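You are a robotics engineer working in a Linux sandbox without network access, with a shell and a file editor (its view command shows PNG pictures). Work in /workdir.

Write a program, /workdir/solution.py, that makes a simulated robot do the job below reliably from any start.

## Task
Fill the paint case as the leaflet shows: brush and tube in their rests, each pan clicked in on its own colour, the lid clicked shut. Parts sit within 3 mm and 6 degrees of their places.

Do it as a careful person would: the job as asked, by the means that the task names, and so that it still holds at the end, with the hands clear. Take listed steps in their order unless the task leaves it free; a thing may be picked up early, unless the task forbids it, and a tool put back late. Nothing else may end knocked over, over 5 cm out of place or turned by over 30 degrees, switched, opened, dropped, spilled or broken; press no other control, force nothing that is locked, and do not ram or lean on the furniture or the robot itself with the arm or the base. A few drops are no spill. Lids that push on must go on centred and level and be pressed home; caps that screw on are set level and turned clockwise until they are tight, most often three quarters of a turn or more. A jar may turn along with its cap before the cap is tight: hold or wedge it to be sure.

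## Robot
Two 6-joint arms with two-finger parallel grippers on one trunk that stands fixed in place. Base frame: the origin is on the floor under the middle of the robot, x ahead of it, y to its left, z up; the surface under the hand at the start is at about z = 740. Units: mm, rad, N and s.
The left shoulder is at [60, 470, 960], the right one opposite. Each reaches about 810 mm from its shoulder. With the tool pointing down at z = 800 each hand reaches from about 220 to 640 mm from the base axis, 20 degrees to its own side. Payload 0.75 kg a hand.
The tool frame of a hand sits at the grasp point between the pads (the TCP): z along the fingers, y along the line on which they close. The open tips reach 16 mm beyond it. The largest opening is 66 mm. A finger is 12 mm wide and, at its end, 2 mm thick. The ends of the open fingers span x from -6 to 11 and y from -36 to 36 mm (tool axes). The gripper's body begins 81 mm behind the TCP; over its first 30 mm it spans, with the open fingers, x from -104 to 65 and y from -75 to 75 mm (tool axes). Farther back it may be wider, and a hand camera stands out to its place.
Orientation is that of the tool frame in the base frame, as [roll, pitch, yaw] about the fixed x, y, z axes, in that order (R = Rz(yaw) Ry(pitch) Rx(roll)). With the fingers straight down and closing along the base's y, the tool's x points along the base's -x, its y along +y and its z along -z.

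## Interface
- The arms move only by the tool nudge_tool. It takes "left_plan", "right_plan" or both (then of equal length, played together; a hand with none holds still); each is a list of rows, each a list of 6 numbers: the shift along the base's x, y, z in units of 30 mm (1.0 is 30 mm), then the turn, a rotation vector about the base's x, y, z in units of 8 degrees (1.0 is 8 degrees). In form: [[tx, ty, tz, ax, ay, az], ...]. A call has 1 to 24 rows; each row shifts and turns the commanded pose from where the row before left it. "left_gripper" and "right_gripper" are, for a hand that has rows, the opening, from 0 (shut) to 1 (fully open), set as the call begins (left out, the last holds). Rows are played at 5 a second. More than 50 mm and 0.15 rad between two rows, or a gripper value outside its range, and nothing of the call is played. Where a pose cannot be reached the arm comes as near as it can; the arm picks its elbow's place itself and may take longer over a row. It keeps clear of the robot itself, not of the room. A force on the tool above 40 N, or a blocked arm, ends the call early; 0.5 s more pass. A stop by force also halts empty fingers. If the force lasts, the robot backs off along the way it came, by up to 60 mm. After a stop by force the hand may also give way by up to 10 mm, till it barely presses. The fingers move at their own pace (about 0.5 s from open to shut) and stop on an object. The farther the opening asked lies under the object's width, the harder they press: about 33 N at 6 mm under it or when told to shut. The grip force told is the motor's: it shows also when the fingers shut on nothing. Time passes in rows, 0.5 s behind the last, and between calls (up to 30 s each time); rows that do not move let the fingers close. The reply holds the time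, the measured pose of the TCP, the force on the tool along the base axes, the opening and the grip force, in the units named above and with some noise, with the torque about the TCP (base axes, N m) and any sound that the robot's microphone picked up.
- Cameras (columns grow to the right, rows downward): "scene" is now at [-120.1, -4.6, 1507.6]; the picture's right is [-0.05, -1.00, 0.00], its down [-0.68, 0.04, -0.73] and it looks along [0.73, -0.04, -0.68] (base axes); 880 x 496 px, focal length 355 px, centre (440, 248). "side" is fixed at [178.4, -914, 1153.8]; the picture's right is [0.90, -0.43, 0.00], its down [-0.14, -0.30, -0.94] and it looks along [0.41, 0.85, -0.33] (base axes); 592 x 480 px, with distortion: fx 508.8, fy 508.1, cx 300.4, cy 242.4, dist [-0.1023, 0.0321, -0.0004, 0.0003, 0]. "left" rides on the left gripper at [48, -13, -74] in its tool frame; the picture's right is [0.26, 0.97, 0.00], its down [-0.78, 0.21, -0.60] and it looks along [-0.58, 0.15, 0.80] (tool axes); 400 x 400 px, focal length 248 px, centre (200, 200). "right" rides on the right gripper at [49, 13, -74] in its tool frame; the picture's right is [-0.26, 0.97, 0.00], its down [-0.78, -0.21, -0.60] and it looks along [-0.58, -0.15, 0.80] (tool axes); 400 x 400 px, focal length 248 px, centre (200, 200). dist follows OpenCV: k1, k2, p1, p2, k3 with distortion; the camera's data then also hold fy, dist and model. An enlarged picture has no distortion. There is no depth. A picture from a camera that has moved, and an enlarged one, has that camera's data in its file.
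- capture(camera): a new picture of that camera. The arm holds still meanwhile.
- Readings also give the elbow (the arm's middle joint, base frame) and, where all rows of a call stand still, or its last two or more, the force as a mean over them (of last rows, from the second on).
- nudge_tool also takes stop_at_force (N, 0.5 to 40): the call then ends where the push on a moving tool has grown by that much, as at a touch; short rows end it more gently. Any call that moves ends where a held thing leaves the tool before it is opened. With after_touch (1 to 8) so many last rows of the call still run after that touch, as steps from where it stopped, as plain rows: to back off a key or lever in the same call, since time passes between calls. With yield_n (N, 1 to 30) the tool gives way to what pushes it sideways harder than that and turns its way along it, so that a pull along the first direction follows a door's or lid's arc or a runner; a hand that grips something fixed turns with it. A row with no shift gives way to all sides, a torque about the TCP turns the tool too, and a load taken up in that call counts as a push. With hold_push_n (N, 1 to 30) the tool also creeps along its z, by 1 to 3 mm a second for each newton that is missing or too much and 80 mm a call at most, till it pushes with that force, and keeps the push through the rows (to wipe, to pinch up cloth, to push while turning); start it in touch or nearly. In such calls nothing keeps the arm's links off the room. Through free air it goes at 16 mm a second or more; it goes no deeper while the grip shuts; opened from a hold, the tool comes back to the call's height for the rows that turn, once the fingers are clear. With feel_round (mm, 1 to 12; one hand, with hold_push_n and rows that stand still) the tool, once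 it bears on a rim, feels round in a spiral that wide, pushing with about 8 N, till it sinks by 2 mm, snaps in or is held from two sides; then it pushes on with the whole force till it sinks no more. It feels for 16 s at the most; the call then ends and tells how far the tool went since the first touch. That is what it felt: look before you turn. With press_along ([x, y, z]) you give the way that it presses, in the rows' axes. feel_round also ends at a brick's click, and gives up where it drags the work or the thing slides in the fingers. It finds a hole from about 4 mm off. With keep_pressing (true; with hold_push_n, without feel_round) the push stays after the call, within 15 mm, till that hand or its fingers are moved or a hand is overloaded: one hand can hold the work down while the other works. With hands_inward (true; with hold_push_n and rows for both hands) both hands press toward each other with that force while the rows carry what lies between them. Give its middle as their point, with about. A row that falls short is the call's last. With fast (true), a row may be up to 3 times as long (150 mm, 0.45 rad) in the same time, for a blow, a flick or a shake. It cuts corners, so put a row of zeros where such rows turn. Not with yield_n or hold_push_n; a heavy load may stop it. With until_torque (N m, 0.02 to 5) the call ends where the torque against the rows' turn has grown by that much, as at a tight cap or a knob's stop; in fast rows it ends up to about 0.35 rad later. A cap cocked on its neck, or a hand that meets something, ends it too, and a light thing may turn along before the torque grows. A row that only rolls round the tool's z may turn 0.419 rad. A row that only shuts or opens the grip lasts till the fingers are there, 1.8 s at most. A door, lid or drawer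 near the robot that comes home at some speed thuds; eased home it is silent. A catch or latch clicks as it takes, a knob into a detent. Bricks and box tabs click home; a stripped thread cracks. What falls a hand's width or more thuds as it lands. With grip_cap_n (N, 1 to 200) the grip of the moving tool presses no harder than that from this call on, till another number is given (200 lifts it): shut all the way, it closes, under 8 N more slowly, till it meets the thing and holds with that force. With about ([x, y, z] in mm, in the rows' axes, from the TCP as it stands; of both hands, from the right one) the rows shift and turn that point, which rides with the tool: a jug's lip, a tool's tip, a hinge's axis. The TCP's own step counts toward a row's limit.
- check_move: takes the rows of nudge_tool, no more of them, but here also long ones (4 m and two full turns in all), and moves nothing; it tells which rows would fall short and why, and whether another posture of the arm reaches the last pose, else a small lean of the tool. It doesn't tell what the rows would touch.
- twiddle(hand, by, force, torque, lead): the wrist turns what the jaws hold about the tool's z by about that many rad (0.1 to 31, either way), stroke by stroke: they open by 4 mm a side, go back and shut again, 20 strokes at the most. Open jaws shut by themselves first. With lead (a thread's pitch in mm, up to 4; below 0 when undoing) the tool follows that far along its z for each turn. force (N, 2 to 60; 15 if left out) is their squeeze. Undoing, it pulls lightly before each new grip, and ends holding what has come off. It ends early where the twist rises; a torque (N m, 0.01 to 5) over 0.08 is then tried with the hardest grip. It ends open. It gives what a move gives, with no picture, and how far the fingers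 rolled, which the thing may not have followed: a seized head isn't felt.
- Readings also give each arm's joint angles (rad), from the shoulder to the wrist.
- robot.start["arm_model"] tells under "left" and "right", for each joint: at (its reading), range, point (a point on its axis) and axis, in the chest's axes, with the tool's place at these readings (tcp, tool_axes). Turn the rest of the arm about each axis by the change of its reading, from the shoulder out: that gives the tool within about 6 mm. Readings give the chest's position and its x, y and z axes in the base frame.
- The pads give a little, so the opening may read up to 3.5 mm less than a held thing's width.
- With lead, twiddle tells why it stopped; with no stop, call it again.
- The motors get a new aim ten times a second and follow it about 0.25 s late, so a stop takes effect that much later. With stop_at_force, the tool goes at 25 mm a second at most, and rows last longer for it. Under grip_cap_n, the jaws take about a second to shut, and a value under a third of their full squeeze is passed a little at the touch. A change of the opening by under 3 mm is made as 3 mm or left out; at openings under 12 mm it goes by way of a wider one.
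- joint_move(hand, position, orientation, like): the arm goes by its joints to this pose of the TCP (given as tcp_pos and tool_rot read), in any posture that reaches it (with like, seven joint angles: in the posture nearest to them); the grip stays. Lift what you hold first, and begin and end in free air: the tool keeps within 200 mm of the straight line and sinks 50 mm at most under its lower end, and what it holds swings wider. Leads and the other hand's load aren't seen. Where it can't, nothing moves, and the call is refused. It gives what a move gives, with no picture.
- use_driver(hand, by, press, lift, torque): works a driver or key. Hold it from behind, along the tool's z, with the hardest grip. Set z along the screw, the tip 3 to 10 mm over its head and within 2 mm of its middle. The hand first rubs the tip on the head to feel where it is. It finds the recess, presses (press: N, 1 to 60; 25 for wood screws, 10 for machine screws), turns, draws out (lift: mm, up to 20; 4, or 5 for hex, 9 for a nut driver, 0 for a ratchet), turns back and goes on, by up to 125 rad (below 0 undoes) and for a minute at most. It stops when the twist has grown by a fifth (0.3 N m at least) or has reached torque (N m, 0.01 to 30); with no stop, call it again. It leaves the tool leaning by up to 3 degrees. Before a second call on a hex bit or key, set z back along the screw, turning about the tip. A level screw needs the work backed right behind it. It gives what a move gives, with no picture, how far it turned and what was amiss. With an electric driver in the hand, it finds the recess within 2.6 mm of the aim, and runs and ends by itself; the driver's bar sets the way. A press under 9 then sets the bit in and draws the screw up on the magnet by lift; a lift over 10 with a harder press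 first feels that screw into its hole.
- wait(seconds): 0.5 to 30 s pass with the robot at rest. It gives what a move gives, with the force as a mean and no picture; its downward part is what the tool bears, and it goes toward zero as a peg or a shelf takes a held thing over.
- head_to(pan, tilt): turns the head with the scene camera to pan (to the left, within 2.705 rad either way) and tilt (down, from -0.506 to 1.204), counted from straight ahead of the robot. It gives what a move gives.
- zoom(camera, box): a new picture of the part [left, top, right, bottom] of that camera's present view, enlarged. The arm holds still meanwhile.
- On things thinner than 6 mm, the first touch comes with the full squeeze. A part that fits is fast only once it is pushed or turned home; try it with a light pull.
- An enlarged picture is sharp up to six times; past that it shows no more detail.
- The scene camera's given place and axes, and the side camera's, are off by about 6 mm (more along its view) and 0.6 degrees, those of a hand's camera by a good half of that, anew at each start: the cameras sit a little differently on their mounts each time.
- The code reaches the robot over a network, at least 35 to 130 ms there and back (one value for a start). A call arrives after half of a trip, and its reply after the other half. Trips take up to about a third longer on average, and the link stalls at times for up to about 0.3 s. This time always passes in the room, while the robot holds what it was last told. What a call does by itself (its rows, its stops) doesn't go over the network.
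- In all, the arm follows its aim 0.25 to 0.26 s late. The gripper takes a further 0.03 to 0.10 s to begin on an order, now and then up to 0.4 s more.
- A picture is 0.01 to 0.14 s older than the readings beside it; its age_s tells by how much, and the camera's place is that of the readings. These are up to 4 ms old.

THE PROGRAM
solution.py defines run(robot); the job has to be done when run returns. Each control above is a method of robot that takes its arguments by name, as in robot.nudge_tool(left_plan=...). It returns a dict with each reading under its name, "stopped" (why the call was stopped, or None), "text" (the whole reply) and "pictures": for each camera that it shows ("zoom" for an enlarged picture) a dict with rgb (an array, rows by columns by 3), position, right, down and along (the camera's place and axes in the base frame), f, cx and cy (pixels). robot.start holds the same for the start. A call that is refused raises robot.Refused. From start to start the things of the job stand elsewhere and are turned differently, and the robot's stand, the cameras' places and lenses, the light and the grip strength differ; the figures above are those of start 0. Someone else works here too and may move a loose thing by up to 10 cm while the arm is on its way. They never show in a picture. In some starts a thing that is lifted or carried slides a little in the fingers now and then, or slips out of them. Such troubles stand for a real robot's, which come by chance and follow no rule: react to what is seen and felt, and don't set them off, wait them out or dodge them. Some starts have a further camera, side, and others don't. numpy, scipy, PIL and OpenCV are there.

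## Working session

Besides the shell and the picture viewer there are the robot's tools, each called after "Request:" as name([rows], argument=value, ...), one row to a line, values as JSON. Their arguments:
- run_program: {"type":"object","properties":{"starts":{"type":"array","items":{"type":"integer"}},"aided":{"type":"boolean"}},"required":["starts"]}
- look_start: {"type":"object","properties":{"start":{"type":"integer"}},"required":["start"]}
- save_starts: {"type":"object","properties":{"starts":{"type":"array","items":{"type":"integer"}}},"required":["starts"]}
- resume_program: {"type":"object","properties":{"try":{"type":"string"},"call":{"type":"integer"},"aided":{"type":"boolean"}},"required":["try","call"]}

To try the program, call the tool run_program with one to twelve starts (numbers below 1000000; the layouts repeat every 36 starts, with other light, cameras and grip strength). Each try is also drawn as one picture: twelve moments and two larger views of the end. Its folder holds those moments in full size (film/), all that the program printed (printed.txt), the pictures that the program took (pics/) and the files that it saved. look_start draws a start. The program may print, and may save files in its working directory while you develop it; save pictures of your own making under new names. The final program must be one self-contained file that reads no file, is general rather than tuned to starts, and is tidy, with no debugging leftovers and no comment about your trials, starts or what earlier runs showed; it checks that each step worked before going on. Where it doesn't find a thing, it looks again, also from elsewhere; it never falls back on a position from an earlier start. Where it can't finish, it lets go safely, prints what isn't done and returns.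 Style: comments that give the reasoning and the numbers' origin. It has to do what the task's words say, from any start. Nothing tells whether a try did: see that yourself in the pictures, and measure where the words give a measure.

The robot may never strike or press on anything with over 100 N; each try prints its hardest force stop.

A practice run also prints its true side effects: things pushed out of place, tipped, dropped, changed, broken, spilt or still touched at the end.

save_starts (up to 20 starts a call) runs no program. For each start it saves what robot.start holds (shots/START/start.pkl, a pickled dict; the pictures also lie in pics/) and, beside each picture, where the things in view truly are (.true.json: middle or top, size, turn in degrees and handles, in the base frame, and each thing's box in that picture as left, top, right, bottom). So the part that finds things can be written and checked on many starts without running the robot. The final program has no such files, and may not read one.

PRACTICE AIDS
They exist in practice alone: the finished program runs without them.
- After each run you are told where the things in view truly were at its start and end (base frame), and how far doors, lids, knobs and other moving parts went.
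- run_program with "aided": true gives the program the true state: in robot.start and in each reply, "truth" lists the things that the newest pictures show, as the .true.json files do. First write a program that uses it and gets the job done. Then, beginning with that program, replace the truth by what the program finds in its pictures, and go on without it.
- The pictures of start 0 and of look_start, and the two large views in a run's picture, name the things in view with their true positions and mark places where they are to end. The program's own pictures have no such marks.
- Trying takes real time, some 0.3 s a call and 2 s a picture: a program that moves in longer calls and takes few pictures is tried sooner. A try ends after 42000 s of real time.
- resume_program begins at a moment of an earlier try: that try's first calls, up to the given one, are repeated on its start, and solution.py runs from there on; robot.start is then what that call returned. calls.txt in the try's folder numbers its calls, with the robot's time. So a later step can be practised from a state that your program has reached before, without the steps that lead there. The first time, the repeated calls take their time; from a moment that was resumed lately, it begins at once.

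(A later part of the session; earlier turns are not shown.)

```bash
cd /workdir && sed -n 1,420p solution.py
```

```text
import re
from collections import namedtuple

import cv2
import numpy as np
from scipy.optimize import least_squares
from scipy.spatial.transform import Rotation


class Trouble(Exception):
    """A step did not go as planned; the job looks again and retries."""


# ---------------------------------------------------------------- geometry

def turn(vector):
    return cv2.Rodrigues(np.asarray(vector, float))[0]


def turn_vector(matrix):
    return Rotation.from_matrix(matrix).as_rotvec()


def about_x(a):
    return np.array([[1, 0, 0], [0, np.cos(a), -np.sin(a)], [0, np.sin(a), np.cos(a)]])


def about_y(a):
    return np.array([[np.cos(a), 0, np.sin(a)], [0, 1, 0], [-np.sin(a), 0, np.cos(a)]])


def about_z(a):
    return np.array([[np.cos(a), -np.sin(a), 0], [np.sin(a), np.cos(a), 0], [0, 0, 1]])


def frame(position=(0, 0, 0), axes=np.eye(3)):
    pose = np.eye(4)
    pose[:3, :3], pose[:3, 3] = axes, position
    return pose


def flat(x, y, z, yaw=0.0):
    return frame((x, y, z), about_z(yaw))


def offset(six):
    """The pose of a shift (first three numbers) and a rotation vector (last three)."""
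    return frame(six[:3], turn(six[3:]))


def difference(pose, other):
    """The six numbers for which pose @ offset(six) is other."""
    between = inverse(pose) @ other
    return np.r_[between[:3, 3], turn_vector(between[:3, :3])]


def inverse(pose):
    return frame(-pose[:3, 3] @ pose[:3, :3], pose[:3, :3].T)


def apply(pose, points):
    return points @ pose[:3, :3].T + pose[:3, 3]


def raised(pose, by):
    return frame((0, 0, by)) @ pose


def backed(hand, by):
    return hand @ frame((0, 0, -by))


def yaw_of(pose):
    return np.arctan2(pose[1, 0], pose[0, 0])


def wrap(angle):
    return (angle + np.pi) % (2 * np.pi) - np.pi


def leaning(azimuth, lean, spin=0.0):
    """Tool axes with the fingers leaning from straight down toward an azimuth."""
    return about_z(azimuth) @ about_y(np.pi - lean) @ about_z(spin)


norm, rad = np.linalg.norm, np.radians


# ---------------------------------------------------------------- the arms

# The middle of the fingers' ends in the tool frame. All hand poses below refer to this point.
TIP = frame((3.6, 0, 16.75))
FULL_OPENING = 66.0
# The fingertips travel at this height, well over the lid's handle at 781.
SAFE_HEIGHT = 830.0

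# The soft joints, shoulder to wrist, measured with the hand 540 mm out: how far the command has
# to lead a joint to carry the arm's weight (SAG) and to beat its friction (PLAY), in rad, and
# how stiff the joint is, in N mm per rad.
SAG = np.array([0, -21.3, -8.3, 0, -0.5, 0]) * 1e-3
PLAY = np.array([2, 15.2, 6.8, 1.7, 4.8, 1.9]) * 1e-3
STIFFNESS = np.array([200, 300, 230, 60, 80, 40]) * 1e3


class Arm:
    """One arm in closed form, with its soft joints made to arrive where they are sent.

    Joint angles are as read, with the waist and the two rolls counted the left arm's way.
    `errors` is what the true angles have on top; the calibration finds it.
    """

    def __init__(self, robot, side):
        self.robot, self.side = robot, side
        model = robot.start["arm_model"][side]
        points = np.array(model["point"])
        upper = points[3] - points[1]
        self.shoulder = points[1] + robot.start["chest position"]
        self.lengths = norm([upper, points[5] - points[3], model["tcp"] - points[5]], axis=1)
        self.crank = np.arctan2(np.cross((0, 0, 1), upper) @ model["axis"][1], upper[2]) - model["at"][1]
        self.limits = np.array(model["range"])[[0, 1, 3, 4, 5, 6]]
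        # The elbow and the wrist are kept bent, away from where the arm would change its posture.
        self.limits[2, 0], self.limits[4, 0] = self.crank + 0.2, 0.2
        self.errors = np.zeros(6)
        self.command, self.aim, self.parked = None, None, False
        # The piece that the hand works on, and its pose in the hand while it is gripped.
        self.piece, self.held = None, None
        self.take(robot.start)

    # -- kinematics

    def forward(self, q):
        waist = about_z(-q[0])
        forearm = waist @ about_y(q[1] + q[2])
        tool = forearm @ about_z(-q[3]) @ about_y(q[4]) @ about_z(-q[5])
        upper = waist @ about_y(q[1] + self.crank)
        return frame(self.shoulder + self.lengths @ [upper[:, 2], forearm[:, 2], tool[:, 2]], tool)

    def backward(self, tool):
        a, b, c = self.lengths
        wrist = tool[:3, 3] - c * tool[:3, 2] - self.shoulder
        d = norm(wrist)
        slope = np.arccos(wrist[2] / d)
        upper = slope - np.arccos(min(1, (a * a + d * d - b * b) / (2 * a * d)))
        forearm = slope + np.arccos(min(1, (b * b + d * d - a * a) / (2 * b * d)))
        waist = -np.arctan2(wrist[1], wrist[0])
        rest = (about_z(-waist) @ about_y(forearm)).T @ tool[:3, :3]
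        return np.array([waist, upper - self.crank, forearm - upper + self.crank,
                         -np.arctan2(rest[1, 2], rest[0, 2]), np.arccos(rest[2, 2]),
                         -np.arctan2(rest[2, 1], -rest[2, 0])])

    def hand_at(self, q):
        return self.forward(q + self.errors) @ TIP

    def joints_for(self, hand):
        return self.backward(hand @ inverse(TIP)) - self.errors

    def room(self, q):
        """How far (rad) a posture, or the worst of a path, is from the joints' limits."""
        return min((q - self.limits[:, 0]).min(), (self.limits[:, 1] - q).min())

    def levers(self, q):
        """The fingertips' shift for each joint's turn, mm per rad, one row a joint."""
        here = self.hand_at(q)[:3, 3]
        return np.array([self.hand_at(q + step)[:3, 3] - here for step in np.eye(6) * 1e-5]) * 1e5

    def bearing(self, point):
        return np.arctan2(point[1] - self.shoulder[1], point[0] - self.shoulder[0])

    # -- readings

    def take(self, reply):
        axes = Rotation.from_euler("xyz", reply[self.side + "_tool_rot"]).as_matrix()
        self.q = self.backward(frame(reply[self.side + "_tcp_pos"], axes))
        self.width = reply[self.side + "_width"]
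        # A catch snaps as it takes, and pops as it lets go again.
        for sound in re.findall("snap|click|pop", " ".join(re.findall("heard:.*", reply["text"]))):
            if self.piece is not None and self.piece.clicks:
                self.piece.seated = sound != "pop"

    @property
    def hand(self):
        return self.hand_at(self.q)

    def holds(self):
        """Whether the piece is between the fingers. The pads give, so they read up to 3.5 mm under its width."""
        return self.held is not None and abs(self.width - self.piece.width + 1.5) < 3

    # -- moving

    def lead(self, q, heading=0):
        """The joint command that holds the arm at q, or drives it there with the joints' heading."""
        load = np.ones(6)
        load[1] = norm(self.forward(q)[:2, 3] - self.shoulder[:2]) / 540
        return q + SAG * load + heading * PLAY * (0.25 + 0.75 * load)

    def send(self, commands, **options):
        """Play joint commands as rows. Rows are relative, so the commanded pose is kept count of."""
        rows = []
        for q in np.clip(np.unwrap([self.aim, *commands], axis=0)[1:], *self.limits.T):
            goal = self.forward(q)
            shift = goal[:3, 3] - self.command[:3, 3]
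            swing = turn_vector(goal[:3, :3] @ self.command[:3, :3].T)
            parts = int(max(norm(shift) / 48, norm(swing) / 0.14)) + 1
            rows += [(np.r_[shift / 30, swing / rad(8)] / parts).round(7).tolist()] * parts
            self.command, self.aim = goal, q
        self.parked = False
        for first in range(0, len(rows), 24):
            reply = self.robot.nudge_tool(**{self.side + "_plan": rows[first:first + 24]}, **options)
            self.take(reply)
            if reply["stopped"] or "out of reach" in reply["text"]:
                self.command, self.aim = self.forward(self.q), self.q
                raise Trouble(f"the {self.side} arm stopped: {reply['stopped'] or 'out of reach'}")

    def follow(self, path, opening=None):
        """Drive the joints along a path and leave them in the middle of their play, where they don't creep."""
        commands, heading, last = [], np.zeros(6), self.q
        for q in path:
            heading = np.where(abs(q - last) > 1e-5, np.sign(q - last), heading)
            commands.append(self.lead(q, heading))
            last = q
        options = {} if opening is None else {self.side + "_gripper": opening / FULL_OPENING}
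        self.send(commands + [commands[-1], self.lead(last)], **options)

    def line(self, start, goal, long_way=False):
        """Joint angles along a straight line on which a level load stays level."""
        change = goal[:3, :3] @ start[:3, :3].T
        yaw = np.arctan2(change[1, 0] - change[0, 1], change[0, 0] + change[1, 1])
        swing = turn_vector(about_z(-yaw) @ change)
        yaw -= long_way * np.copysign(2 * np.pi, yaw)
        shift = goal[:3, 3] - start[:3, 3]
        count = int(max(norm(shift) / 20, (abs(yaw) + norm(swing)) / 0.08)) + 4
        hands = [frame(start[:3, 3] + t * shift, about_z(t * yaw) @ turn(t * swing) @ start[:3, :3])
                 for t in eased(count)]
        return np.unwrap([self.joints_for(hand) for hand in hands], axis=0)[1:]

    def go(self, *hands, opening=None):
        """Straight lines through the given hand poses."""
        self.follow(np.vstack([self.line(*ends) for ends in zip((self.hand,) + hands, hands)]), opening)

    def settle(self, hand, within):
        """Correct what a move has left over, and return the shift that remains.

        About half of a miss is chance and half comes again, so the aim is shifted by a mean of the misses.
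        """
        aimed = goal = self.joints_for(hand)
        for count in range(2, 7):
            if norm(self.hand[:3, 3] - hand[:3, 3]) > within:
                aimed = aimed + (goal - self.q) / count
                self.follow([aimed])
        return self.hand[:3, 3] - hand[:3, 3]

    def swing(self, hand, opening=None):
        """Take the empty hand to a pose by the joints, up and over everything on the table."""
        stops = [raised(pose, max(0, SAFE_HEIGHT - pose[2, 3])) for pose in (self.hand, hand)] + [hand]
        path = [self.q]
        for stop in stops:
            change = self.joints_for(stop) - path[-1]
            count = max(norm(stop[:3, 3] - self.hand_at(path[-1])[:3, 3]) / 26, abs(change).max() / 0.1)
            if count > 0.01:
                path += list(path[-1] + eased(int(count) + 3)[1:, None] * change)
        self.follow(path, opening)

    def grip(self, opening, force=200):
        """Move the fingers alone."""
        self.send([self.aim] * 3, **{self.side + "_gripper": opening / FULL_OPENING}, grip_cap_n=force)

    def press(self, hand, force):
        """Press straight down at a hand pose: the command leads each joint by its torque over its stiffness."""
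        q = self.joints_for(hand)
        give = self.levers(q) @ (0, 0, -force) / STIFFNESS
        self.send([self.lead(q, np.tanh(give / 0.01)) + give] * 2)

    def jump(self, q):
        """An absolute move in free air, after which the commanded pose is known for sure."""
        tool, side = self.forward(q), np.sign(self.shoulder[1])
        self.take(self.robot.joint_move(hand=self.side, position=tool[:3, 3].tolist(),
                                        orientation=Rotation.from_matrix(tool[:3, :3]).as_euler("xyz").tolist(),
                                        like=np.insert(q * (side, 1, 1, side, 1, side), 2, 0).tolist()))
        self.command, self.aim = tool, q

    def park(self):
        """Out of the scene camera's view and of the other arm's way."""
        if not self.parked:
            if self.command is not None:
                self.swing(raised(self.hand, max(0, 900 - self.hand[2, 3])))
            self.jump(self.backward(frame((250, 450 * np.sign(self.shoulder[1]), 1020), leaning(0, 0))))
            self.parked = True


def eased(count):
    return (1 - np.cos(np.arange(count + 1) / count * np.pi)) / 2


# ---------------------------------------------------------------- the things

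TABLE = 740.0

# Colours as shares of the table's colour in the same picture, which cancels light and camera.
COLOURS = {
    "yellow": (1.31, 1.10, 0.25), "orange": (1.31, 0.66, 0.28), "red": (1.12, 0.32, 0.30),
    "pink": (1.29, 0.56, 0.96), "purple": (0.62, 0.38, 0.87), "blue": (0.31, 0.45, 0.98),
    "teal": (0.27, 0.80, 0.83), "green": (0.34, 0.79, 0.42), "brown": (0.65, 0.43, 0.32),
    "black": (0.28, 0.27, 0.28), "grey": (0.72, 0.69, 0.72), "white": (1.30, 1.24, 1.22),
    "tray": (0.84, 0.94, 1.05), "navy": (0.28, 0.44, 0.75), "band": (0.24, 0.39, 0.40),
    "bristle": (1.28, 1.10, 0.87),
}
# Seen through the clear lid, a colour is a third greyer.
COLOURS.update({"veiled " + name: 0.68 * np.array(colour) + 0.32 for name, colour in COLOURS.items()})

# The case's frame lies in the middle of its floor, x along the rows. The leaflet's view from above:
ROWS = {36: ("yellow", "orange", "red", "pink", "purple", "blue"),
        -36: ("teal", "green", "brown", "black", "grey", "white")}
WELLS = {colour: (38 * (i - 2.5), y) for y, row in ROWS.items() for i, colour in enumerate(row)}
CASE_FLOOR, TRAY_FLOOR = TABLE + 6, TABLE + 4
FILLED = -1


def drum(radius, *heights):
    a = np.arange(48) * np.pi / 24
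    return np.vstack([np.c_[radius * np.cos(a), radius * np.sin(a), np.full(48, z)] for z in heights])


def rod(*sections):
    """A body of revolution along x, from (x, radius) pairs."""
    return np.vstack([drum(radius, x) for x, radius in sections])[:, [2, 0, 1]]


def box(xs, ys, zs):
    return np.array([(x, y, z) for x in xs for y in ys for z in zs], float)


def finger(opening, side, lengths):
    """A finger's four corners at these distances from its end, in the hand's frame."""
    end = box((-4.8, 4.8), (0, 2), (0,))
    slopes = np.array([(-0.354, 0.097, -1), (-0.354, 0.403, -1), (0.212, 0.097, -1), (0.212, 0.403, -1)])
    return (np.vstack([end + length * slopes for length in lengths]) + (0, opening / 2, 0)) * (1, side, 1)


class Thing:
    """Something on the table, with its last known pose.

    parts are what the cameras go by: convex bodies as (corner points, colour's name). solids are what the
    hand must miss: (corner points, wall thickness or FILLED). level is the height of the thing's
    frame where it lies at first.
    """

    def __init__(self, name, parts, level=0.0, solids=(), pose=None):
        self.name, self.parts, self.level, self.solids, self.pose = name, parts, level, solids, pose

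    def covers(self, points):
        """Which points lie over its floor, which is its first solid."""
        return (abs(apply(inverse(self.pose), points)[..., :2]) < self.solids[0][0][-1, :2]).all(-1)

    def guises(self, place_known):
        """The ways it may look."""
        return [self]

    def probes(self):
        """Points that must show a part's colour (weight above 0), and points round it that must not."""
        points, colours, weights = [], [], []
        a = np.arange(12) * np.pi / 6
        around = np.c_[np.cos(a), np.sin(a), 0 * a]
        around /= abs(around).max(1, keepdims=True)
        for corners, colour in self.parts:
            middle, half = (corners.max(0) + corners.min(0)) / 2, np.ptp(corners, axis=0) / 2
            spokes = corners[np.linspace(0, len(corners), 8, endpoint=False).astype(int)] - middle
            points += [middle + spokes * np.maximum(0.8, 1 - 3 / (half + 1e-9)), middle + 0.3 * spokes[::2],
                       middle + around * (half + half[2] + 3)]
            colours += [COLOURS[colour]] * 24
            weights += [1] * 12 + [-1] * 12
        return np.vstack(points), np.array(colours), np.array(weights) * 2 / len(weights)


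PAN_TOP, DOT = drum(14, 7), drum(10, -7)
PAN_BODY = np.vstack([drum(14.75, -6.7, 6), PAN_TOP])
TUBE = [(rod((-33, 6.85), (-12, 6.85)), "white"), (rod((-12, 6.85), (7.7, 6.85)), "band"),
        (rod((7.7, 6.85), (20.5, 6.85), (23, 5.8)), "white"), (rod((23, 6), (33, 6)), "black")]
BRUSH = [(rod((-42, 4.8), (0, 5), (30, 4.8), (55, 4.1), (73, 3.2), (76, 1)), "green"),
         (rod((-76, 2), (-66, 4.5), (-59, 4.5)), "bristle")]
# The lid is clear, all but its handle. That one's sides look pale at a glancing angle; then its
# rounded top gives the outline.
HANDLE_TOP = np.vstack([box((-x, x), (-y, y), (z,)) for x, y, z in
                        ((31.2, 4.6, 34.8), (29, 6.8, 34.8), (30.6, 6.2, 35.5), (29.8, 5.4, 36.9))])
HANDLE = [(HANDLE_TOP, "navy"), (np.vstack([HANDLE_TOP, HANDLE_TOP[:12] - (0, 0, 12.3)]), "navy")]


# The plates across the middle of the case, as x: (half length, height): two rests for the brush,
# a divider, two rests for the tube.
PLATES = {-73: (8.5, 7.5), -4.5: (8.5, 7.5), 44.5: (9, 9.5), 70: (10.5, 9.5), 96: (10.5, 9.5)}
FOOTPRINT = box((-128, 128), (-67, 67), (0,))
CASE_SOLIDS = ([(FOOTPRINT, FILLED), (box((-123, 123), (-62, 62), (5,)), 2)]
               + [(drum(16.4, 4.5) + (x, y, 0), 2) for x, y in WELLS.values()]
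               + [(box((x - 1, x + 1), (-half, half), (top,)), FILLED) for x, (half, top) in PLATES.items()])
TRAY_SOLIDS = [(box((-144, 144), (-140, 140), (0,)), FILLED), (box((-141, 141), (-137, 137), (10,)), 5)]
TRAY_RESTS = [(box((95, 115), (y - 1, y + 1), (10,)), FILLED) for y in (82, 13, -71.5, -97.5)]


class Case(Thing):
    def __init__(self, pieces, veil=""):
        self.name, self.level, self.solids, self.pose = "case", CASE_FLOOR, CASE_SOLIDS, None
        self.pans, self.veil = [piece for piece in pieces if piece.name in WELLS], veil

    @property
    def parts(self):
        """The dots, or the pans that cover them. White on the white floor has no edge to go by."""
        return [(apply(pan.seat, PAN_TOP if pan.seated else DOT), self.veil + pan.name)
                for pan in self.pans if pan.name != "white"]

    def guises(self, place_known):
        """Once it is full, the lid may be over it."""
        return [self, Case(self.pans, "veiled ")] if all(pan.seated for pan in self.pans) else [self]


class Piece(Thing):
    """A thing that goes into the case.

    seat is its place in the case's frame, size is (length, the width that the fingers close on,
    the height of its frame over its underside), grasps are (strain, hand pose in its own frame), and
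    turns are the rotations that leave it looking the same.
    """
```

```bash
cd /workdir && sed -n 420,940p solution.py
```

```text
    """

    def __init__(self, name, parts, level, seat, size, grasps, turns, solids=()):
        super().__init__(name, parts, level, solids)
        self.seat, self.grasps = frame(seat), grasps
        self.body = np.vstack([corners for corners, _ in parts])
        self.length, self.width, self.depth = size
        self.turns = [frame(axes=axes) for axes in turns]
        self.clicks, self.long = name not in ("tube", "brush"), name not in WELLS
        # Whether it is home, how much speaks for its being upside down, and how many looks in a row have not
        # found it where it was thought to be.
        self.seated, self.refusals, self.missed = False, 0, 0

    @property
    def capsized(self):
        """A pan looks alike from both sides, but upside down it refuses to click."""
        return not self.long and self.refusals >= 2

    def guises(self, place_known):
        """A sheen may pale the lid's handle as a veil would. In a wide search, a tray's wall could pass for that."""
        if self.name == "lid" and place_known:
            return [self, Thing(self.name, [(corners, "veiled " + colour) for corners, colour in self.parts])]
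        return [self]


def pinch(point, lean, depth, azimuth=0.0):
    """The hand with its pads on a point, closing level, and the lowest corner of its fingers
    (they end 9.6 mm wide) so much deeper."""
    return frame(point, leaning(azimuth, lean)) @ frame((0, 0, (depth - 4.8 * abs(np.sin(lean))) / np.cos(lean)))


LEANS = rad([-10, 0, 8, 15, 20, 25, 30, 35, 40])


def pan(colour):
    # The fingers reach 6.5 mm under the top, which leaves them 3 mm over the well's ring.
    grasps = [(0, pinch((0, 0, 7), lean, 6.5)) for lean in LEANS]
    # On its rim it is taken by its middle. The gripper's body clears the table while the fingers lean
    # from -40 to 50 degrees, so the first of these grasps serves to give it a quarter turn.
    grasps += [(extra, frame(axes=leaning(0, rad(lean))) @ frame((0, 0, depth)))
               for lean in (-40, -65, 65, -90, 90) for extra, depth in ((10, 2), (14, -2))]
    return Piece(colour, [(PAN_TOP, colour), (PAN_BODY, colour)], TRAY_FLOOR + 7, (*WELLS[colour], 7),
                 (30, 30, 7), grasps, [about_z(a) for a in rad(np.arange(0, 360, 10))])


def stick(name, parts, level, x, size):
    # Best well past the axis, or the round body would be squeezed out downward. Fingers that lean across
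    # it can't go so deep. Where the middle lies on a rest, they go beside that.
    grasps = [(extra, pinch((along, 0, 0), lean, depth, end)) for lean in LEANS for end in (0, np.pi)
              for extra, along, depth in ((0, 0, 5), (6, 0, 2.5), (3, -12, 5), (3, 12, 5))]
    return Piece(name, parts, level, (x, 0, 9), size, grasps, [about_x(a) for a in rad(np.arange(-40, 41, 5))])


def all_pieces():
    """In the leaflet's order. Within one of its steps the order is free, and keeps each arm at work longer."""
    order = "red yellow orange blue purple pink green teal brown grey white black"
    lid = Piece("lid", HANDLE, TRAY_FLOOR, (0, 0, 0), (256, 13, 0),
                [(0, pinch((0, 0, 31), lean, 4.5)) for lean in LEANS[:6]],
                [about_z(0), about_z(np.pi)], [(FOOTPRINT + (0, 0, 22), FILLED)])
    return ([stick("tube", TUBE, TRAY_FLOOR + 8.5, 83.3, (66, 14, 7)),
             stick("brush", BRUSH, TRAY_FLOOR + 10, -39, (152, 10, 5))]
            + [pan(colour) for colour in order.split()] + [lid])


# ---------------------------------------------------------------- seeing

class View:
    """A picture and the pose of its camera (axes: right, down, along)."""

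    def __init__(self, rgb, f, centre, pose):
        self.rgb, self.f, self.centre, self.pose = rgb.astype(np.float32), f, np.array(centre), pose
        self.white = np.median(self.rgb[:len(rgb) // 3], axis=(0, 1))

    def project(self, points):
        local = apply(inverse(self.pose), points)
        return self.centre + self.f * local[..., :2] / np.maximum(local[..., 2:], 1)

    def on_level(self, pixels, z):
        rays = np.c_[(pixels - self.centre) / self.f, np.ones(len(pixels))] @ self.pose[:3, :3].T
        return self.pose[:3, 3] + rays * ((z - self.pose[2, 3]) / np.minimum(rays[:, 2], -1e-3))[:, None]

    def at(self, pixels):
        """The colours at these pixels (rows by columns by 2), NaN where nothing is to be seen."""
        return cv2.remap(self.rgb, (pixels - 0.5).astype(np.float32), None, cv2.INTER_LINEAR,
                         borderValue=(np.nan,) * 3)

    def hide(self, points):
        """Blank out what a convex body covers."""
        hull = cv2.convexHull(self.project(points).astype(np.int32))
        cv2.fillConvexPoly(self.rgb, hull, (np.nan,) * 3)

    def likeness(self, seen, colour, shade=0.0):
        """From 0 to 1. Light changes brightness a lot and hue little, least of all that of greys.

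        With shade, a strong colour may also be much darker, as it is under the gripper.
        """
        wanted = np.log(np.minimum(colour, 255 / self.white) + 0.08).astype(np.float32)
        ratio = np.log(seen / self.white + 0.08) - wanted
        brightness = ratio.mean(-1)
        hue = (ratio ** 2).sum(-1) - 3 * brightness ** 2
        strength = wanted.std(-1)
        brightness /= 0.3 + shade * strength * (brightness < 0)
        return np.exp(-0.5 * (hue / (0.06 + 0.28 * strength) ** 2 + brightness ** 2))

    def scores(self, thing, poses):
        """How well the thing's colours fit at each pose; what is out of sight counts as a poor fit."""
        points, colours, weights = thing.probes()
        placed = (poses[:, :3, :3] @ points.T + poses[:, :3, 3:]).transpose(0, 2, 1)
        alike = self.likeness(self.at(self.project(placed)), colours)
        return np.where(np.isnan(alike), np.where(weights > 0, 0.3, 0.1), alike) @ weights

    def anneal(self, thing, poses, scatter):
        """Scatter the best poses in the thing's own plane (x, y, yaw), ever more finely, and return the winner."""
        random = np.random.default_rng(0)
        for scale in 1, 0.5, 0.25, 0.12:
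            best = poses[np.argsort(-self.scores(thing, poses))[:12]]
            x, y, a = (random.normal(size=(480, 3)) * scale * scatter).T
            poses = np.vstack([best, np.resize(best, (480, 4, 4)) @ flats(x, y, 0, a)])
        scores = self.scores(thing, poses)
        return poses[scores.argmax()], scores.max()

    def search(self, thing, allowed):
        """The thing's best level pose among the allowed places on the table, and its score."""
        random = np.random.default_rng(0)
        pixels = np.mgrid[:self.rgb.shape[1]:3, :self.rgb.shape[0]:3].reshape(2, -1).T
        pixels = pixels[allowed(self.on_level(pixels, thing.level))]
        if not len(pixels):
            return flat(0, 0, thing.level), 0
        poses = []
        for corners, colour in thing.parts:
            # Each part is tried where its colour shows, with the thing turned any way about it.
            odds = np.nan_to_num(self.likeness(self.rgb[pixels[:, 1], pixels[:, 0]], COLOURS[colour])) ** 2
            odds = odds.astype(float) + 1e-9
            chosen = random.choice(pixels, 8000 // len(thing.parts), p=odds / odds.sum())
            x, y, _ = self.on_level(chosen + 0.5, thing.level + corners[:, 2].mean()).T
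            poses.append(flats(x, y, thing.level, random.uniform(-np.pi, np.pi, len(x)))
                         @ flat(*-corners[:, :2].mean(0), 0))
        return self.anneal(thing, np.vstack(poses), (5, 5, 0.08))

    def trays(self):
        """The two trays: large patches that are bluer than the table (blue over red is 1.25 times its)."""
        spots = np.stack(np.mgrid[200:800:2, -700:700:2, TABLE + 12:TABLE + 13], -1)[:, :, 0]
        colours = np.nan_to_num(self.at(self.project(spots))) / self.white
        blue = (colours[..., 2] > 1.12 * colours[..., 0]).astype(np.uint8)
        patches = cv2.findContours(cv2.morphologyEx(blue, cv2.MORPH_OPEN, np.ones((5, 5))),
                                   cv2.RETR_EXTERNAL, cv2.CHAIN_APPROX_NONE)[0]
        trays = []
        for patch in sorted(patches, key=cv2.contourArea)[-2:]:
            (x, y), _, angle = cv2.minAreaRect(spots[patch[:, 0, 1], patch[:, 0, 0], :2].astype(np.float32))
            # The near wall's outside shows too, and draws the middle 4 mm toward the robot.
            pose = flat(x + 4, y, TRAY_FLOOR, wrap(4 * rad(angle)) / 4)
            trays.append(Thing("tray", [], solids=TRAY_SOLIDS + TRAY_RESTS * int(y > 0), pose=pose))
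        return trays

    def outline(self, thing, pose):
        """Points along each part's outline, with their normals in the picture and the part's colour."""
        points, normals, colours = [], [], []
        for corners, colour in thing.parts:
            pixels = self.project(apply(pose, corners)).astype(np.float32)
            order = cv2.convexHull(pixels, returnPoints=False)[:, 0]
            order = np.r_[order, order[0]]
            sides = np.diff(pixels[order], axis=0)
            run = np.r_[0, np.cumsum(norm(sides, axis=1))]
            marks = np.linspace(0, run[-1], int(np.clip(run[-1] / 4, 16, 160)), endpoint=False)
            side = sides[np.searchsorted(run, marks, "right") - 1]
            points.append(np.column_stack([np.interp(marks, run, axis) for axis in corners[order].T]))
            normals.append(side[:, ::-1] * (1, -1) / norm(side, axis=1, keepdims=True))
            colours += [COLOURS[colour]] * len(marks)
        return np.vstack(points), np.vstack(normals), np.array(colours)

    def edges(self, pixels, normals, colours, reach, on_white):
        """The edges along each normal: where they lie, and their merit (0 to 1, NaN if out of sight).

        An edge is a peak of change in linear light. It has merit if it stands out from the grain
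        (about 4 % of the light) and has the part's colour on its inner side.
        """
        steps = np.arange(-int(2 * reach) - 4, int(2 * reach) + 5) / 2
        profiles = self.at(pixels[:, None] + steps[:, None] * normals[:, None])
        light = (profiles / 255) ** 2.2
        rise = light[:, 4:-2] + light[:, 5:-1] - light[:, 2:-4] - light[:, 1:-5]
        steep = norm(rise, axis=2)
        before, top, after = steep[:, :-2], steep[:, 1:-1], steep[:, 2:]
        contrast = top / (light[:, 4:-4].sum(2) + 0.1)
        merit = contrast ** 2 / (contrast ** 2 + 0.12 ** 2) * ((top >= before) & (top > after))
        merit *= self.likeness(profiles[:, :-8], colours[:, None], shade=1.5) ** 0.4
        if on_white:
            # The shaded floor looks grey too, but only a grey dot is darker than what lies round it.
            merit *= (rise[:, 1:-1].sum(2) > 0) | (colours.std(1, keepdims=True) > 0.04)
        between = (after - before) / np.maximum(2 * top - before - after, 1e-6) / 4
        return steps[4:-4] + np.clip(np.nan_to_num(between), -0.25, 0.25), merit

    def fit(self, thing, pose, doubt, expected=None, reach=5):
        """Fit the outline, starting at a pose that is less than reach (mm) off.

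        doubt says how far each of the six numbers may be from the expected pose. Each point is
        drawn to all the edges near it, and what counts as near shrinks step by step.
        """
        expected = pose if expected is None else expected
        change, prior = difference(expected, pose), 1 / np.square(doubt)
        start = np.clip(0.5 * reach * self.f / norm(pose[:3, 3] - self.pose[:3, 3]), 1, 12)
        for width in np.geomspace(start, 0.6, 5):
            points, normals, colours = self.outline(thing, expected @ offset(change))

            def across(six):
                return (self.project(apply(expected @ offset(six), points)) * normals).sum(1)

            where, merit = self.edges(self.project(apply(expected @ offset(change), points)),
                                      normals, colours, 2.5 * width + 1, isinstance(thing, Case))
            shown = ~np.isnan(merit[:, merit.shape[1] // 2])
            slopes = np.array([across(change + 1e-4 * step) - across(change) for step in np.eye(6)]).T * 1e4
            moved = np.zeros(6)
            for _ in range(4):
                gaps = where - (slopes @ moved)[:, None]
                pulls = np.nan_to_num(merit) * np.exp(-0.5 * (gaps / width) ** 2)
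                support = pulls.sum(1)
                pulls /= support[:, None] + 0.15
                # Neighbouring points err alike, so each counts as if it were a pixel off.
                covariance = np.linalg.inv(slopes.T * pulls.sum(1) @ slopes + np.diag(prior))
                moved += covariance @ (slopes.T @ (pulls * gaps).sum(1) - prior * (change + moved))
            change = change + moved
        good = (support > 0.2).sum()
        return Sighting(expected @ offset(change), covariance, shown.sum(), good, good / max(shown.sum(), 1))

    def spot(self, thing, allowed, doubt, reach=5):
        """A sighting of a thing that may be anywhere among the allowed places, or None."""
        pose, score, guise = max(((*self.search(guise, allowed), guise) for guise in thing.guises(False)),
                                 key=lambda found: found[1])
        seen = self.fit(guise, pose, doubt, reach=reach)
        return seen if score > 0.3 and seen.share > 0.45 else None

    def locate(self, thing, expected, doubt):
        """Find a thing near where it is expected.

        The outline is fitted from there, from where the colours fit best, and from a few places and tilts
        round that. A fit gains one for each point on an edge, and loses one for each other point in sight
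        and for each squared doubt that it is off.
        """
        steps = [step for step in np.diag(np.minimum(doubt, (3, 3, 0, 0.2, 0.2, 0))) if step.max() > 0.1]
        fits = []
        for guise in thing.guises(True):
            pose, _ = self.anneal(guise, expected[None], np.take(doubt, (0, 1, 5)))
            starts = [expected, pose] + [pose @ offset(sign * step) for step in steps for sign in (1, -1)]
            if doubt[3] > 0.5:
                # On its rim, a pan has its middle 15 mm over the table or over the things in the case.
                starts += [frame(self.on_level(self.project(pose[None, :3, 3]), TABLE + height)[0],
                                 pose[:3, :3] @ turn(tilt * about_z(azimuth)[:, 0])) for height in (15, 23)
                           for tilt in (0.5, 1, 1.5) for azimuth in rad(np.arange(0, 360, 36))]
            fits += [self.fit(guise, start, doubt, expected) for start in starts]
        return max(fits, key=lambda seen: 2 * seen.count - seen.shown
                   - norm(difference(expected, seen.pose) / doubt) ** 2)


# A fitted pose, its covariance, how many outline points are in the picture, and the number and share of
# those that lie on an edge.
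Sighting = namedtuple("Sighting", "pose covariance shown count share")


def flats(x, y, z, yaw):
    poses = np.tile(np.eye(4), (len(x), 1, 1))
    poses[:, 0, 3], poses[:, 1, 3], poses[:, 2, 3] = x, y, z
    poses[:, 0, 0] = poses[:, 1, 1] = np.cos(yaw)
    poses[:, 0, 1], poses[:, 1, 0] = -np.sin(yaw), np.sin(yaw)
    return poses


def camera_pose(picture):
    axes = np.column_stack([picture["right"], picture["down"], picture["along"]])
    return frame(picture["position"], Rotation.from_matrix(axes).as_matrix())


def mosaic(pictures):
    """Enlarged pictures of one camera, left to right, as one view."""
    first, last = pictures[0], pictures[-1]
    height, width = first["rgb"].shape[:2]
    canvas = np.zeros((height, int(first["cx"] + width - last["cx"]) - 4, 3), np.uint8)
    for picture in pictures:
        scale = first["f"] / picture["f"]
        shift = [first[c] - 0.5 - scale * (picture[c] - 0.5) for c in ("cx", "cy")]
        cv2.warpAffine(picture["rgb"], np.c_[scale * np.eye(2), shift], canvas.shape[1::-1], canvas,
                       borderMode=cv2.BORDER_TRANSPARENT)
    return View(canvas, first["f"], (first["cx"], first["cy"]), camera_pose(first))


# ---------------------------------------------------------------- the hand cameras

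class Eye:
    """The camera on one hand. Its pose comes from the corrected joints and the measured mount."""

    def __init__(self, arm):
        self.arm = arm
        self.told = inverse(arm.forward(arm.q)) @ camera_pose(arm.robot.start["pictures"][arm.side])
        self.mount = inverse(TIP) @ self.told
        self.fingers, self.casts = None, []

    def view(self, picture, scene):
        """A picture as a view, in the colours of the scene camera's view of the same table."""
        self.arm.q = self.arm.backward(camera_pose(picture) @ inverse(self.told))
        view = View(picture["rgb"], picture["f"], (picture["cx"], picture["cy"]), self.arm.hand @ self.mount)
        pixels = np.mgrid[4:400:8, 4:110:8].reshape(2, -1).T
        spots = view.on_level(pixels, TABLE)[None]
        ratios = (view.at(pixels[None]) * scene.white / (scene.at(scene.project(spots)) + 1))[0]
        ratios = ratios[~np.isnan(ratios[:, 0]) & on_table(spots[0])]
        if len(ratios) > 50:
            # The camera's brightness changes from picture to picture, but its colour cast stays.
            white = np.median(ratios, axis=0)
            self.casts.append(white / white.mean())
            view.white = white.mean() * np.median(self.casts, axis=0)
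        return view

    def look(self, scene):
        """A new view without the fingers, which hide much of it and are as dark as the black pan."""
        view = self.view(self.arm.robot.capture(camera=self.arm.side)["pictures"][self.arm.side], scene)
        for side in 1, -1:
            view.hide(apply(self.arm.hand, finger(self.arm.width - 1, side, (-0.5, 75))))
        return view

    def find_fingers(self):
        """The camera sits some millimetres off its told place: the open fingers' outline says how.

        The fingers are dark and stand still, so the brighter of two pictures shows them best.
        """
        if self.arm.width < FULL_OPENING - 1:
            self.arm.grip(FULL_OPENING)
        first, second = (reply["pictures"][self.arm.side]
                         for reply in (self.arm.robot.start, self.arm.robot.capture(camera=self.arm.side)))
        self.mount = inverse(TIP) @ self.told
        view = View(np.maximum(first["rgb"], second["rgb"]), first["f"], (first["cx"], first["cy"]), self.mount)
        view.rgb = np.repeat(view.rgb.max(2, keepdims=True), 3, axis=2)
        view.white = np.full(3, 200.0)
        fingers = Thing("fingers", [(finger(FULL_OPENING, side, (0, 25)), "black") for side in (1, -1)])
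        # First the shift that has the most light just outside the outline and the least just inside it.
        points, normals, _ = view.outline(fingers, np.eye(4))
        shifts = box(*[range(-12, 13)] * 3)
        pixels = view.project(points + shifts[:, None])
        contrast = np.nansum(view.at(pixels + 2 * normals) - view.at(pixels - 2 * normals), axis=(1, 2))
        best = view.fit(fingers, frame(shifts[contrast.argmax()]), (3, 3, 5, 0.005, 0.005, 0.005), np.eye(4), 2)
        self.fingers = best._replace(pose=inverse(self.mount) @ best.pose)
        self.mount = inverse(self.fingers.pose)


def on_table(points):
    """The part of the table between the robot's plate and the leaflet, where the job's things can be."""
    return (points[..., 0] > 220) & (points[..., 0] < 725) & (abs(points[..., 1]) < 600)


def weighed(covariance, miss):
    return np.linalg.solve(np.linalg.cholesky(covariance), miss)


def calibrate(eyes, sightings, places):
    """Find the joints' errors and the cameras' mounts from sightings of the case.

    A sighting is (eye, joint angles, index of the case's place, the case as the camera saw it).
    places are (x, y, yaw) by the scene camera. Returns the places as fitted, and the worst miss.
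    """
    # What the readings' steps of 1.5 mrad and the arm's flexing add to a sighting's own doubt.
    floor = np.diag(np.square([0.4, 0.4, 0.4, 0.002, 0.002, 0.002]))
    first = 12 * len(eyes)

    def misses(x):
        rows = [((x[first:].reshape(-1, 3) - places) / (12, 12, 0.02)).ravel()]
        for eye, (errors, slip) in zip(eyes, x[:first].reshape(-1, 2, 6)):
            eye.arm.errors, eye.mount = errors, inverse(eye.fingers.pose @ offset(slip))
            rows += [errors / (0.02, 0.02, 0.02, 0.05, 0.03, 0.04), weighed(eye.fingers.covariance, slip)]
        for eye, q, index, seen in sightings:
            x_, y_, yaw = x[first:].reshape(-1, 3)[index]
            expected = inverse(eye.arm.hand_at(q) @ eye.mount) @ flat(x_, y_, CASE_FLOOR, yaw)
            rows.append(weighed(seen.covariance + floor, difference(seen.pose, expected)))
        return np.concatenate(rows)

    x = least_squares(misses, np.r_[np.zeros(first), np.ravel(places)], x_scale="jac").x
    worst = abs(misses(x)[-6 * len(sightings):]).max()
    return [flat(x_, y_, CASE_FLOOR, yaw) for x_, y_, yaw in x[first:].reshape(-1, 3)], worst


# ---------------------------------------------------------------- planning

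class Ground:
    """The height of everything on the table, on a grid of 1 mm."""

    CORNER, SIZE = np.array([100, -700]), np.array([750, 1400])
    RADII = (1, 2, 3, 4, 6)

    def __init__(self, things, taken=None):
        """`taken` is the thing to be gripped, whose own parts are no obstacle."""
        # The robot's plate with a margin, and the space that the leaflet leans into.
        solids = [(box((100, 195), (-700, 700), (850,)), FILLED), (box((775, 850), (-230, 230), (1000,)), FILLED)]
        for thing in things:
            parts = [] if thing is taken else [(corners, FILLED) for corners, _ in thing.parts]
            if thing.pose is not None:
                solids += [(apply(thing.pose, corners), wall) for corners, wall in [*thing.solids, *parts]]
        self.heights = np.full(self.SIZE, TABLE, np.float32)
        for corners, wall in sorted(solids, key=lambda solid: solid[0][:, 2].max()):
            hull = cv2.convexHull(np.column_stack(self.cells(corners)[::-1]))
            cv2.drawContours(self.heights, [hull], 0, corners[:, 2].max(), wall)
        self.grown = [cv2.dilate(self.heights, cv2.getStructuringElement(cv2.MORPH_ELLIPSE, (2 * r + 1,) * 2))
                      for r in self.RADII]
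        # How far the bare table reaches round each place; below zero within a thing.
        self.free = np.subtract(*(cv2.distanceTransform(cells.astype(np.uint8), cv2.DIST_L2, 5)
                                  for cells in (self.heights == TABLE, self.heights > TABLE)))

    def cells(self, points):
        cells = np.clip(np.rint(points[..., :2] - self.CORNER), 0, self.SIZE - 1).astype(np.int32)
        return cells[..., 0], cells[..., 1]

    def clearance(self, points):
        """About how far the nearest of these points is from anything, downward or sideways."""
        cells, z = self.cells(points), points[:, 2]
        beside = [max(r, (z - grown[cells]).min()) for r, grown in zip(self.RADII, self.grown)]
        return min((z - self.heights[cells]).min(), *beside)

    def highest(self, start, goal, width):
        """The top of the things in a lane between two poses. None of them stands over 50 mm high."""
        lane = np.zeros(self.SIZE, np.uint8)
        cv2.line(lane, *(np.ravel(self.cells(pose[:3, 3]))[::-1].tolist() for pose in (start, goal)), 1, width)
        return self.heights[(lane > 0) & (self.heights < TABLE + 100)].max()


def hand_points(*openings):
    """Points on the fingers, on the camera's front, on the gripper's body and on the wrist."""
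    fingers = np.vstack([finger(opening, side, (0, 2, 4, 7, 10, 14, 19, 25, 35, 50, 70))
                         for opening in openings for side in (1, -1)])
    return np.vstack([*np.linspace(fingers, fingers[np.arange(len(fingers)) ^ 2], 4, endpoint=False)[:3],
                      box((61,), (-25, 0, 25), (-80,)), box(np.linspace(-107, 61, 9), np.linspace(-75, 75, 9), (-98,)),
                      box((-45, 45), (-45, 45), (-150, -217))])


def strain(arm, hand, ground, points, spare=0.02):
    """How awkward a hand pose is: 0 is upright and free, infinite is out of reach or in collision.

    spare is the room (rad) that the joints need beyond the pose.
    """
    q = arm.joints_for(hand)
    room = arm.room(q) - spare
    if not room > 0:
        return np.inf
    gap = ground.clearance(apply(hand, points))
    if gap < 0.3:
        return np.inf
    lean = np.arccos(np.clip(-hand[2, 2], -1, 1))
    # The straighter the elbow, the more it magnifies the scatter of the commands: twice at 0.5 rad.
    straight = max(0, 0.9 - (q[2] - arm.crank))
    return ((max(0, 0.1 - room) / 0.06) ** 2 + max(0, 4 - gap) ** 2 + (lean / 0.4) ** 2
            + (straight / 0.35) ** 2 + 0.5 * q[3] ** 2 + 0.15 * q[5] ** 2)


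# Pressing with 30 N takes a command 0.06 rad beyond the shoulder's pose.
PRESS_ROOM = 0.07
# How much wider than a thing the fingers open to let it go.
LOOSE = 7
# Ways for the fingers to come down round a thing, as (strain, how much wider they are, how far to
# one side, how far their sloping backs may brush past something). Near a rim, one finger has to
# slip down 1 mm from the thing.
ENTRIES = [(0, 11, 0, 0)] + [(8 + 4 * brush, 7, side, brush) for brush in (0, 2, 5) for side in (2.5, -2.5)]
# How far a thing is swept aside where a finger has no room beside it.
NUDGE = 10

# Taking a piece with a grasp (a hand pose in its frame), at a hand pose and an opening, to a target.
# nudge is the level direction in which it has to be swept first, if any.
Move = namedtuple("Move", "strain arm grasp hand opening target nudge", defaults=[None] * 5)


def ranked(arm, piece, pose, grasp, ground, opening, spare):
    """The ways to hold a piece at a pose with a grasp, best first, as (strain, hand pose)."""
    # Nothing but the piece may come between the fingers.
    between = box((-4.8, 0, 4.8), np.linspace(-opening / 2, opening / 2, 9), (0,))
    points = np.vstack([hand_points(opening, min(opening, piece.width)), between])
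    hands = [pose @ same @ grasp for same in piece.turns]
    ways = [(strain(arm, hand, ground, points, spare), hand) for hand in hands]
    return sorted((way for way in ways if way[0] < np.inf), key=lambda way: way[0])


def plan_transfer(arm, piece, start, target, ground):
    """The best move with a grasp that serves both where the piece lies and at the target."""
    best = Move(np.inf, arm)
    puts = [(extra + put, grasp) for extra, grasp in piece.grasps
            for put, _ in ranked(arm, piece, target, grasp, ground, piece.width + LOOSE, PRESS_ROOM)[:1]]
    for extra, wider, side, brush in ENTRIES:
        for put, grasp in puts:
            if extra + put < best.strain:
                for take, hand in ranked(arm, piece, start, grasp @ frame((0, side, 0)), ground,
                                         piece.width + wider - 2 * brush, 0.02)[:1]:
                    if extra + put + take < best.strain:
                        best = Move(extra + put + take, arm, grasp, hand, piece.width + wider, target)
    return best


def stopovers(arm, piece, ground):
    """Poses of the piece at the freest place on the bare table in front of an arm."""
    spots = box(range(290, 400, 10), np.sign(arm.shoulder[1]) * np.arange(150, 400, 10), (TABLE + piece.depth,))
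    free = np.minimum(ground.free[ground.cells(spots)], piece.length / 2 + 75)
    return [flat(*spots[free.argmax()], yaw) for yaw in rad(np.arange(0, 360, 30)) if free.max() > piece.length / 2]


ON_RIM, OTHER_FACE = frame((0, 0, 7.75), about_y(np.pi / 2)), frame(axes=about_x(np.pi))


def righting_moves(arm, piece, ground):
    """Moves that lay a pan flat on the bare table, or stand it on its rim there to be laid on its other face."""
    stops = stopovers(arm, piece, ground)
    for stop in stops[:1]:
        move = plan_transfer(arm, piece, piece.pose, stop, ground)
        yield move._replace(strain=move.strain + 1000 * piece.capsized)
    for stop in stops:
        move = plan_transfer(arm, piece, piece.pose, stop @ ON_RIM, ground)
        if move.grasp is not None:
            onward = plan_transfer(arm, piece, stop @ ON_RIM @ OTHER_FACE, stop, ground)
            yield move._replace(strain=move.strain + onward.strain)


def plan_move(arms, piece, seat, ground):
    """The best move to the seat.

    Where the piece is hemmed in, it is nudged aside first. Where no grasp suits both ends, it is laid
    down on the way. A pan that has fallen badly is set right first.
    """
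    moves = [plan_transfer(arm, piece, piece.pose, seat, ground) for arm in arms]
    if piece.capsized or not piece.long and piece.pose[2, 2] < np.cos(rad(35)):
        moves = [move for arm in arms for move in righting_moves(arm, piece, ground)]
    elif min(move.strain for move in moves) > 20:
        arm = nearest(arms, piece.pose)
```

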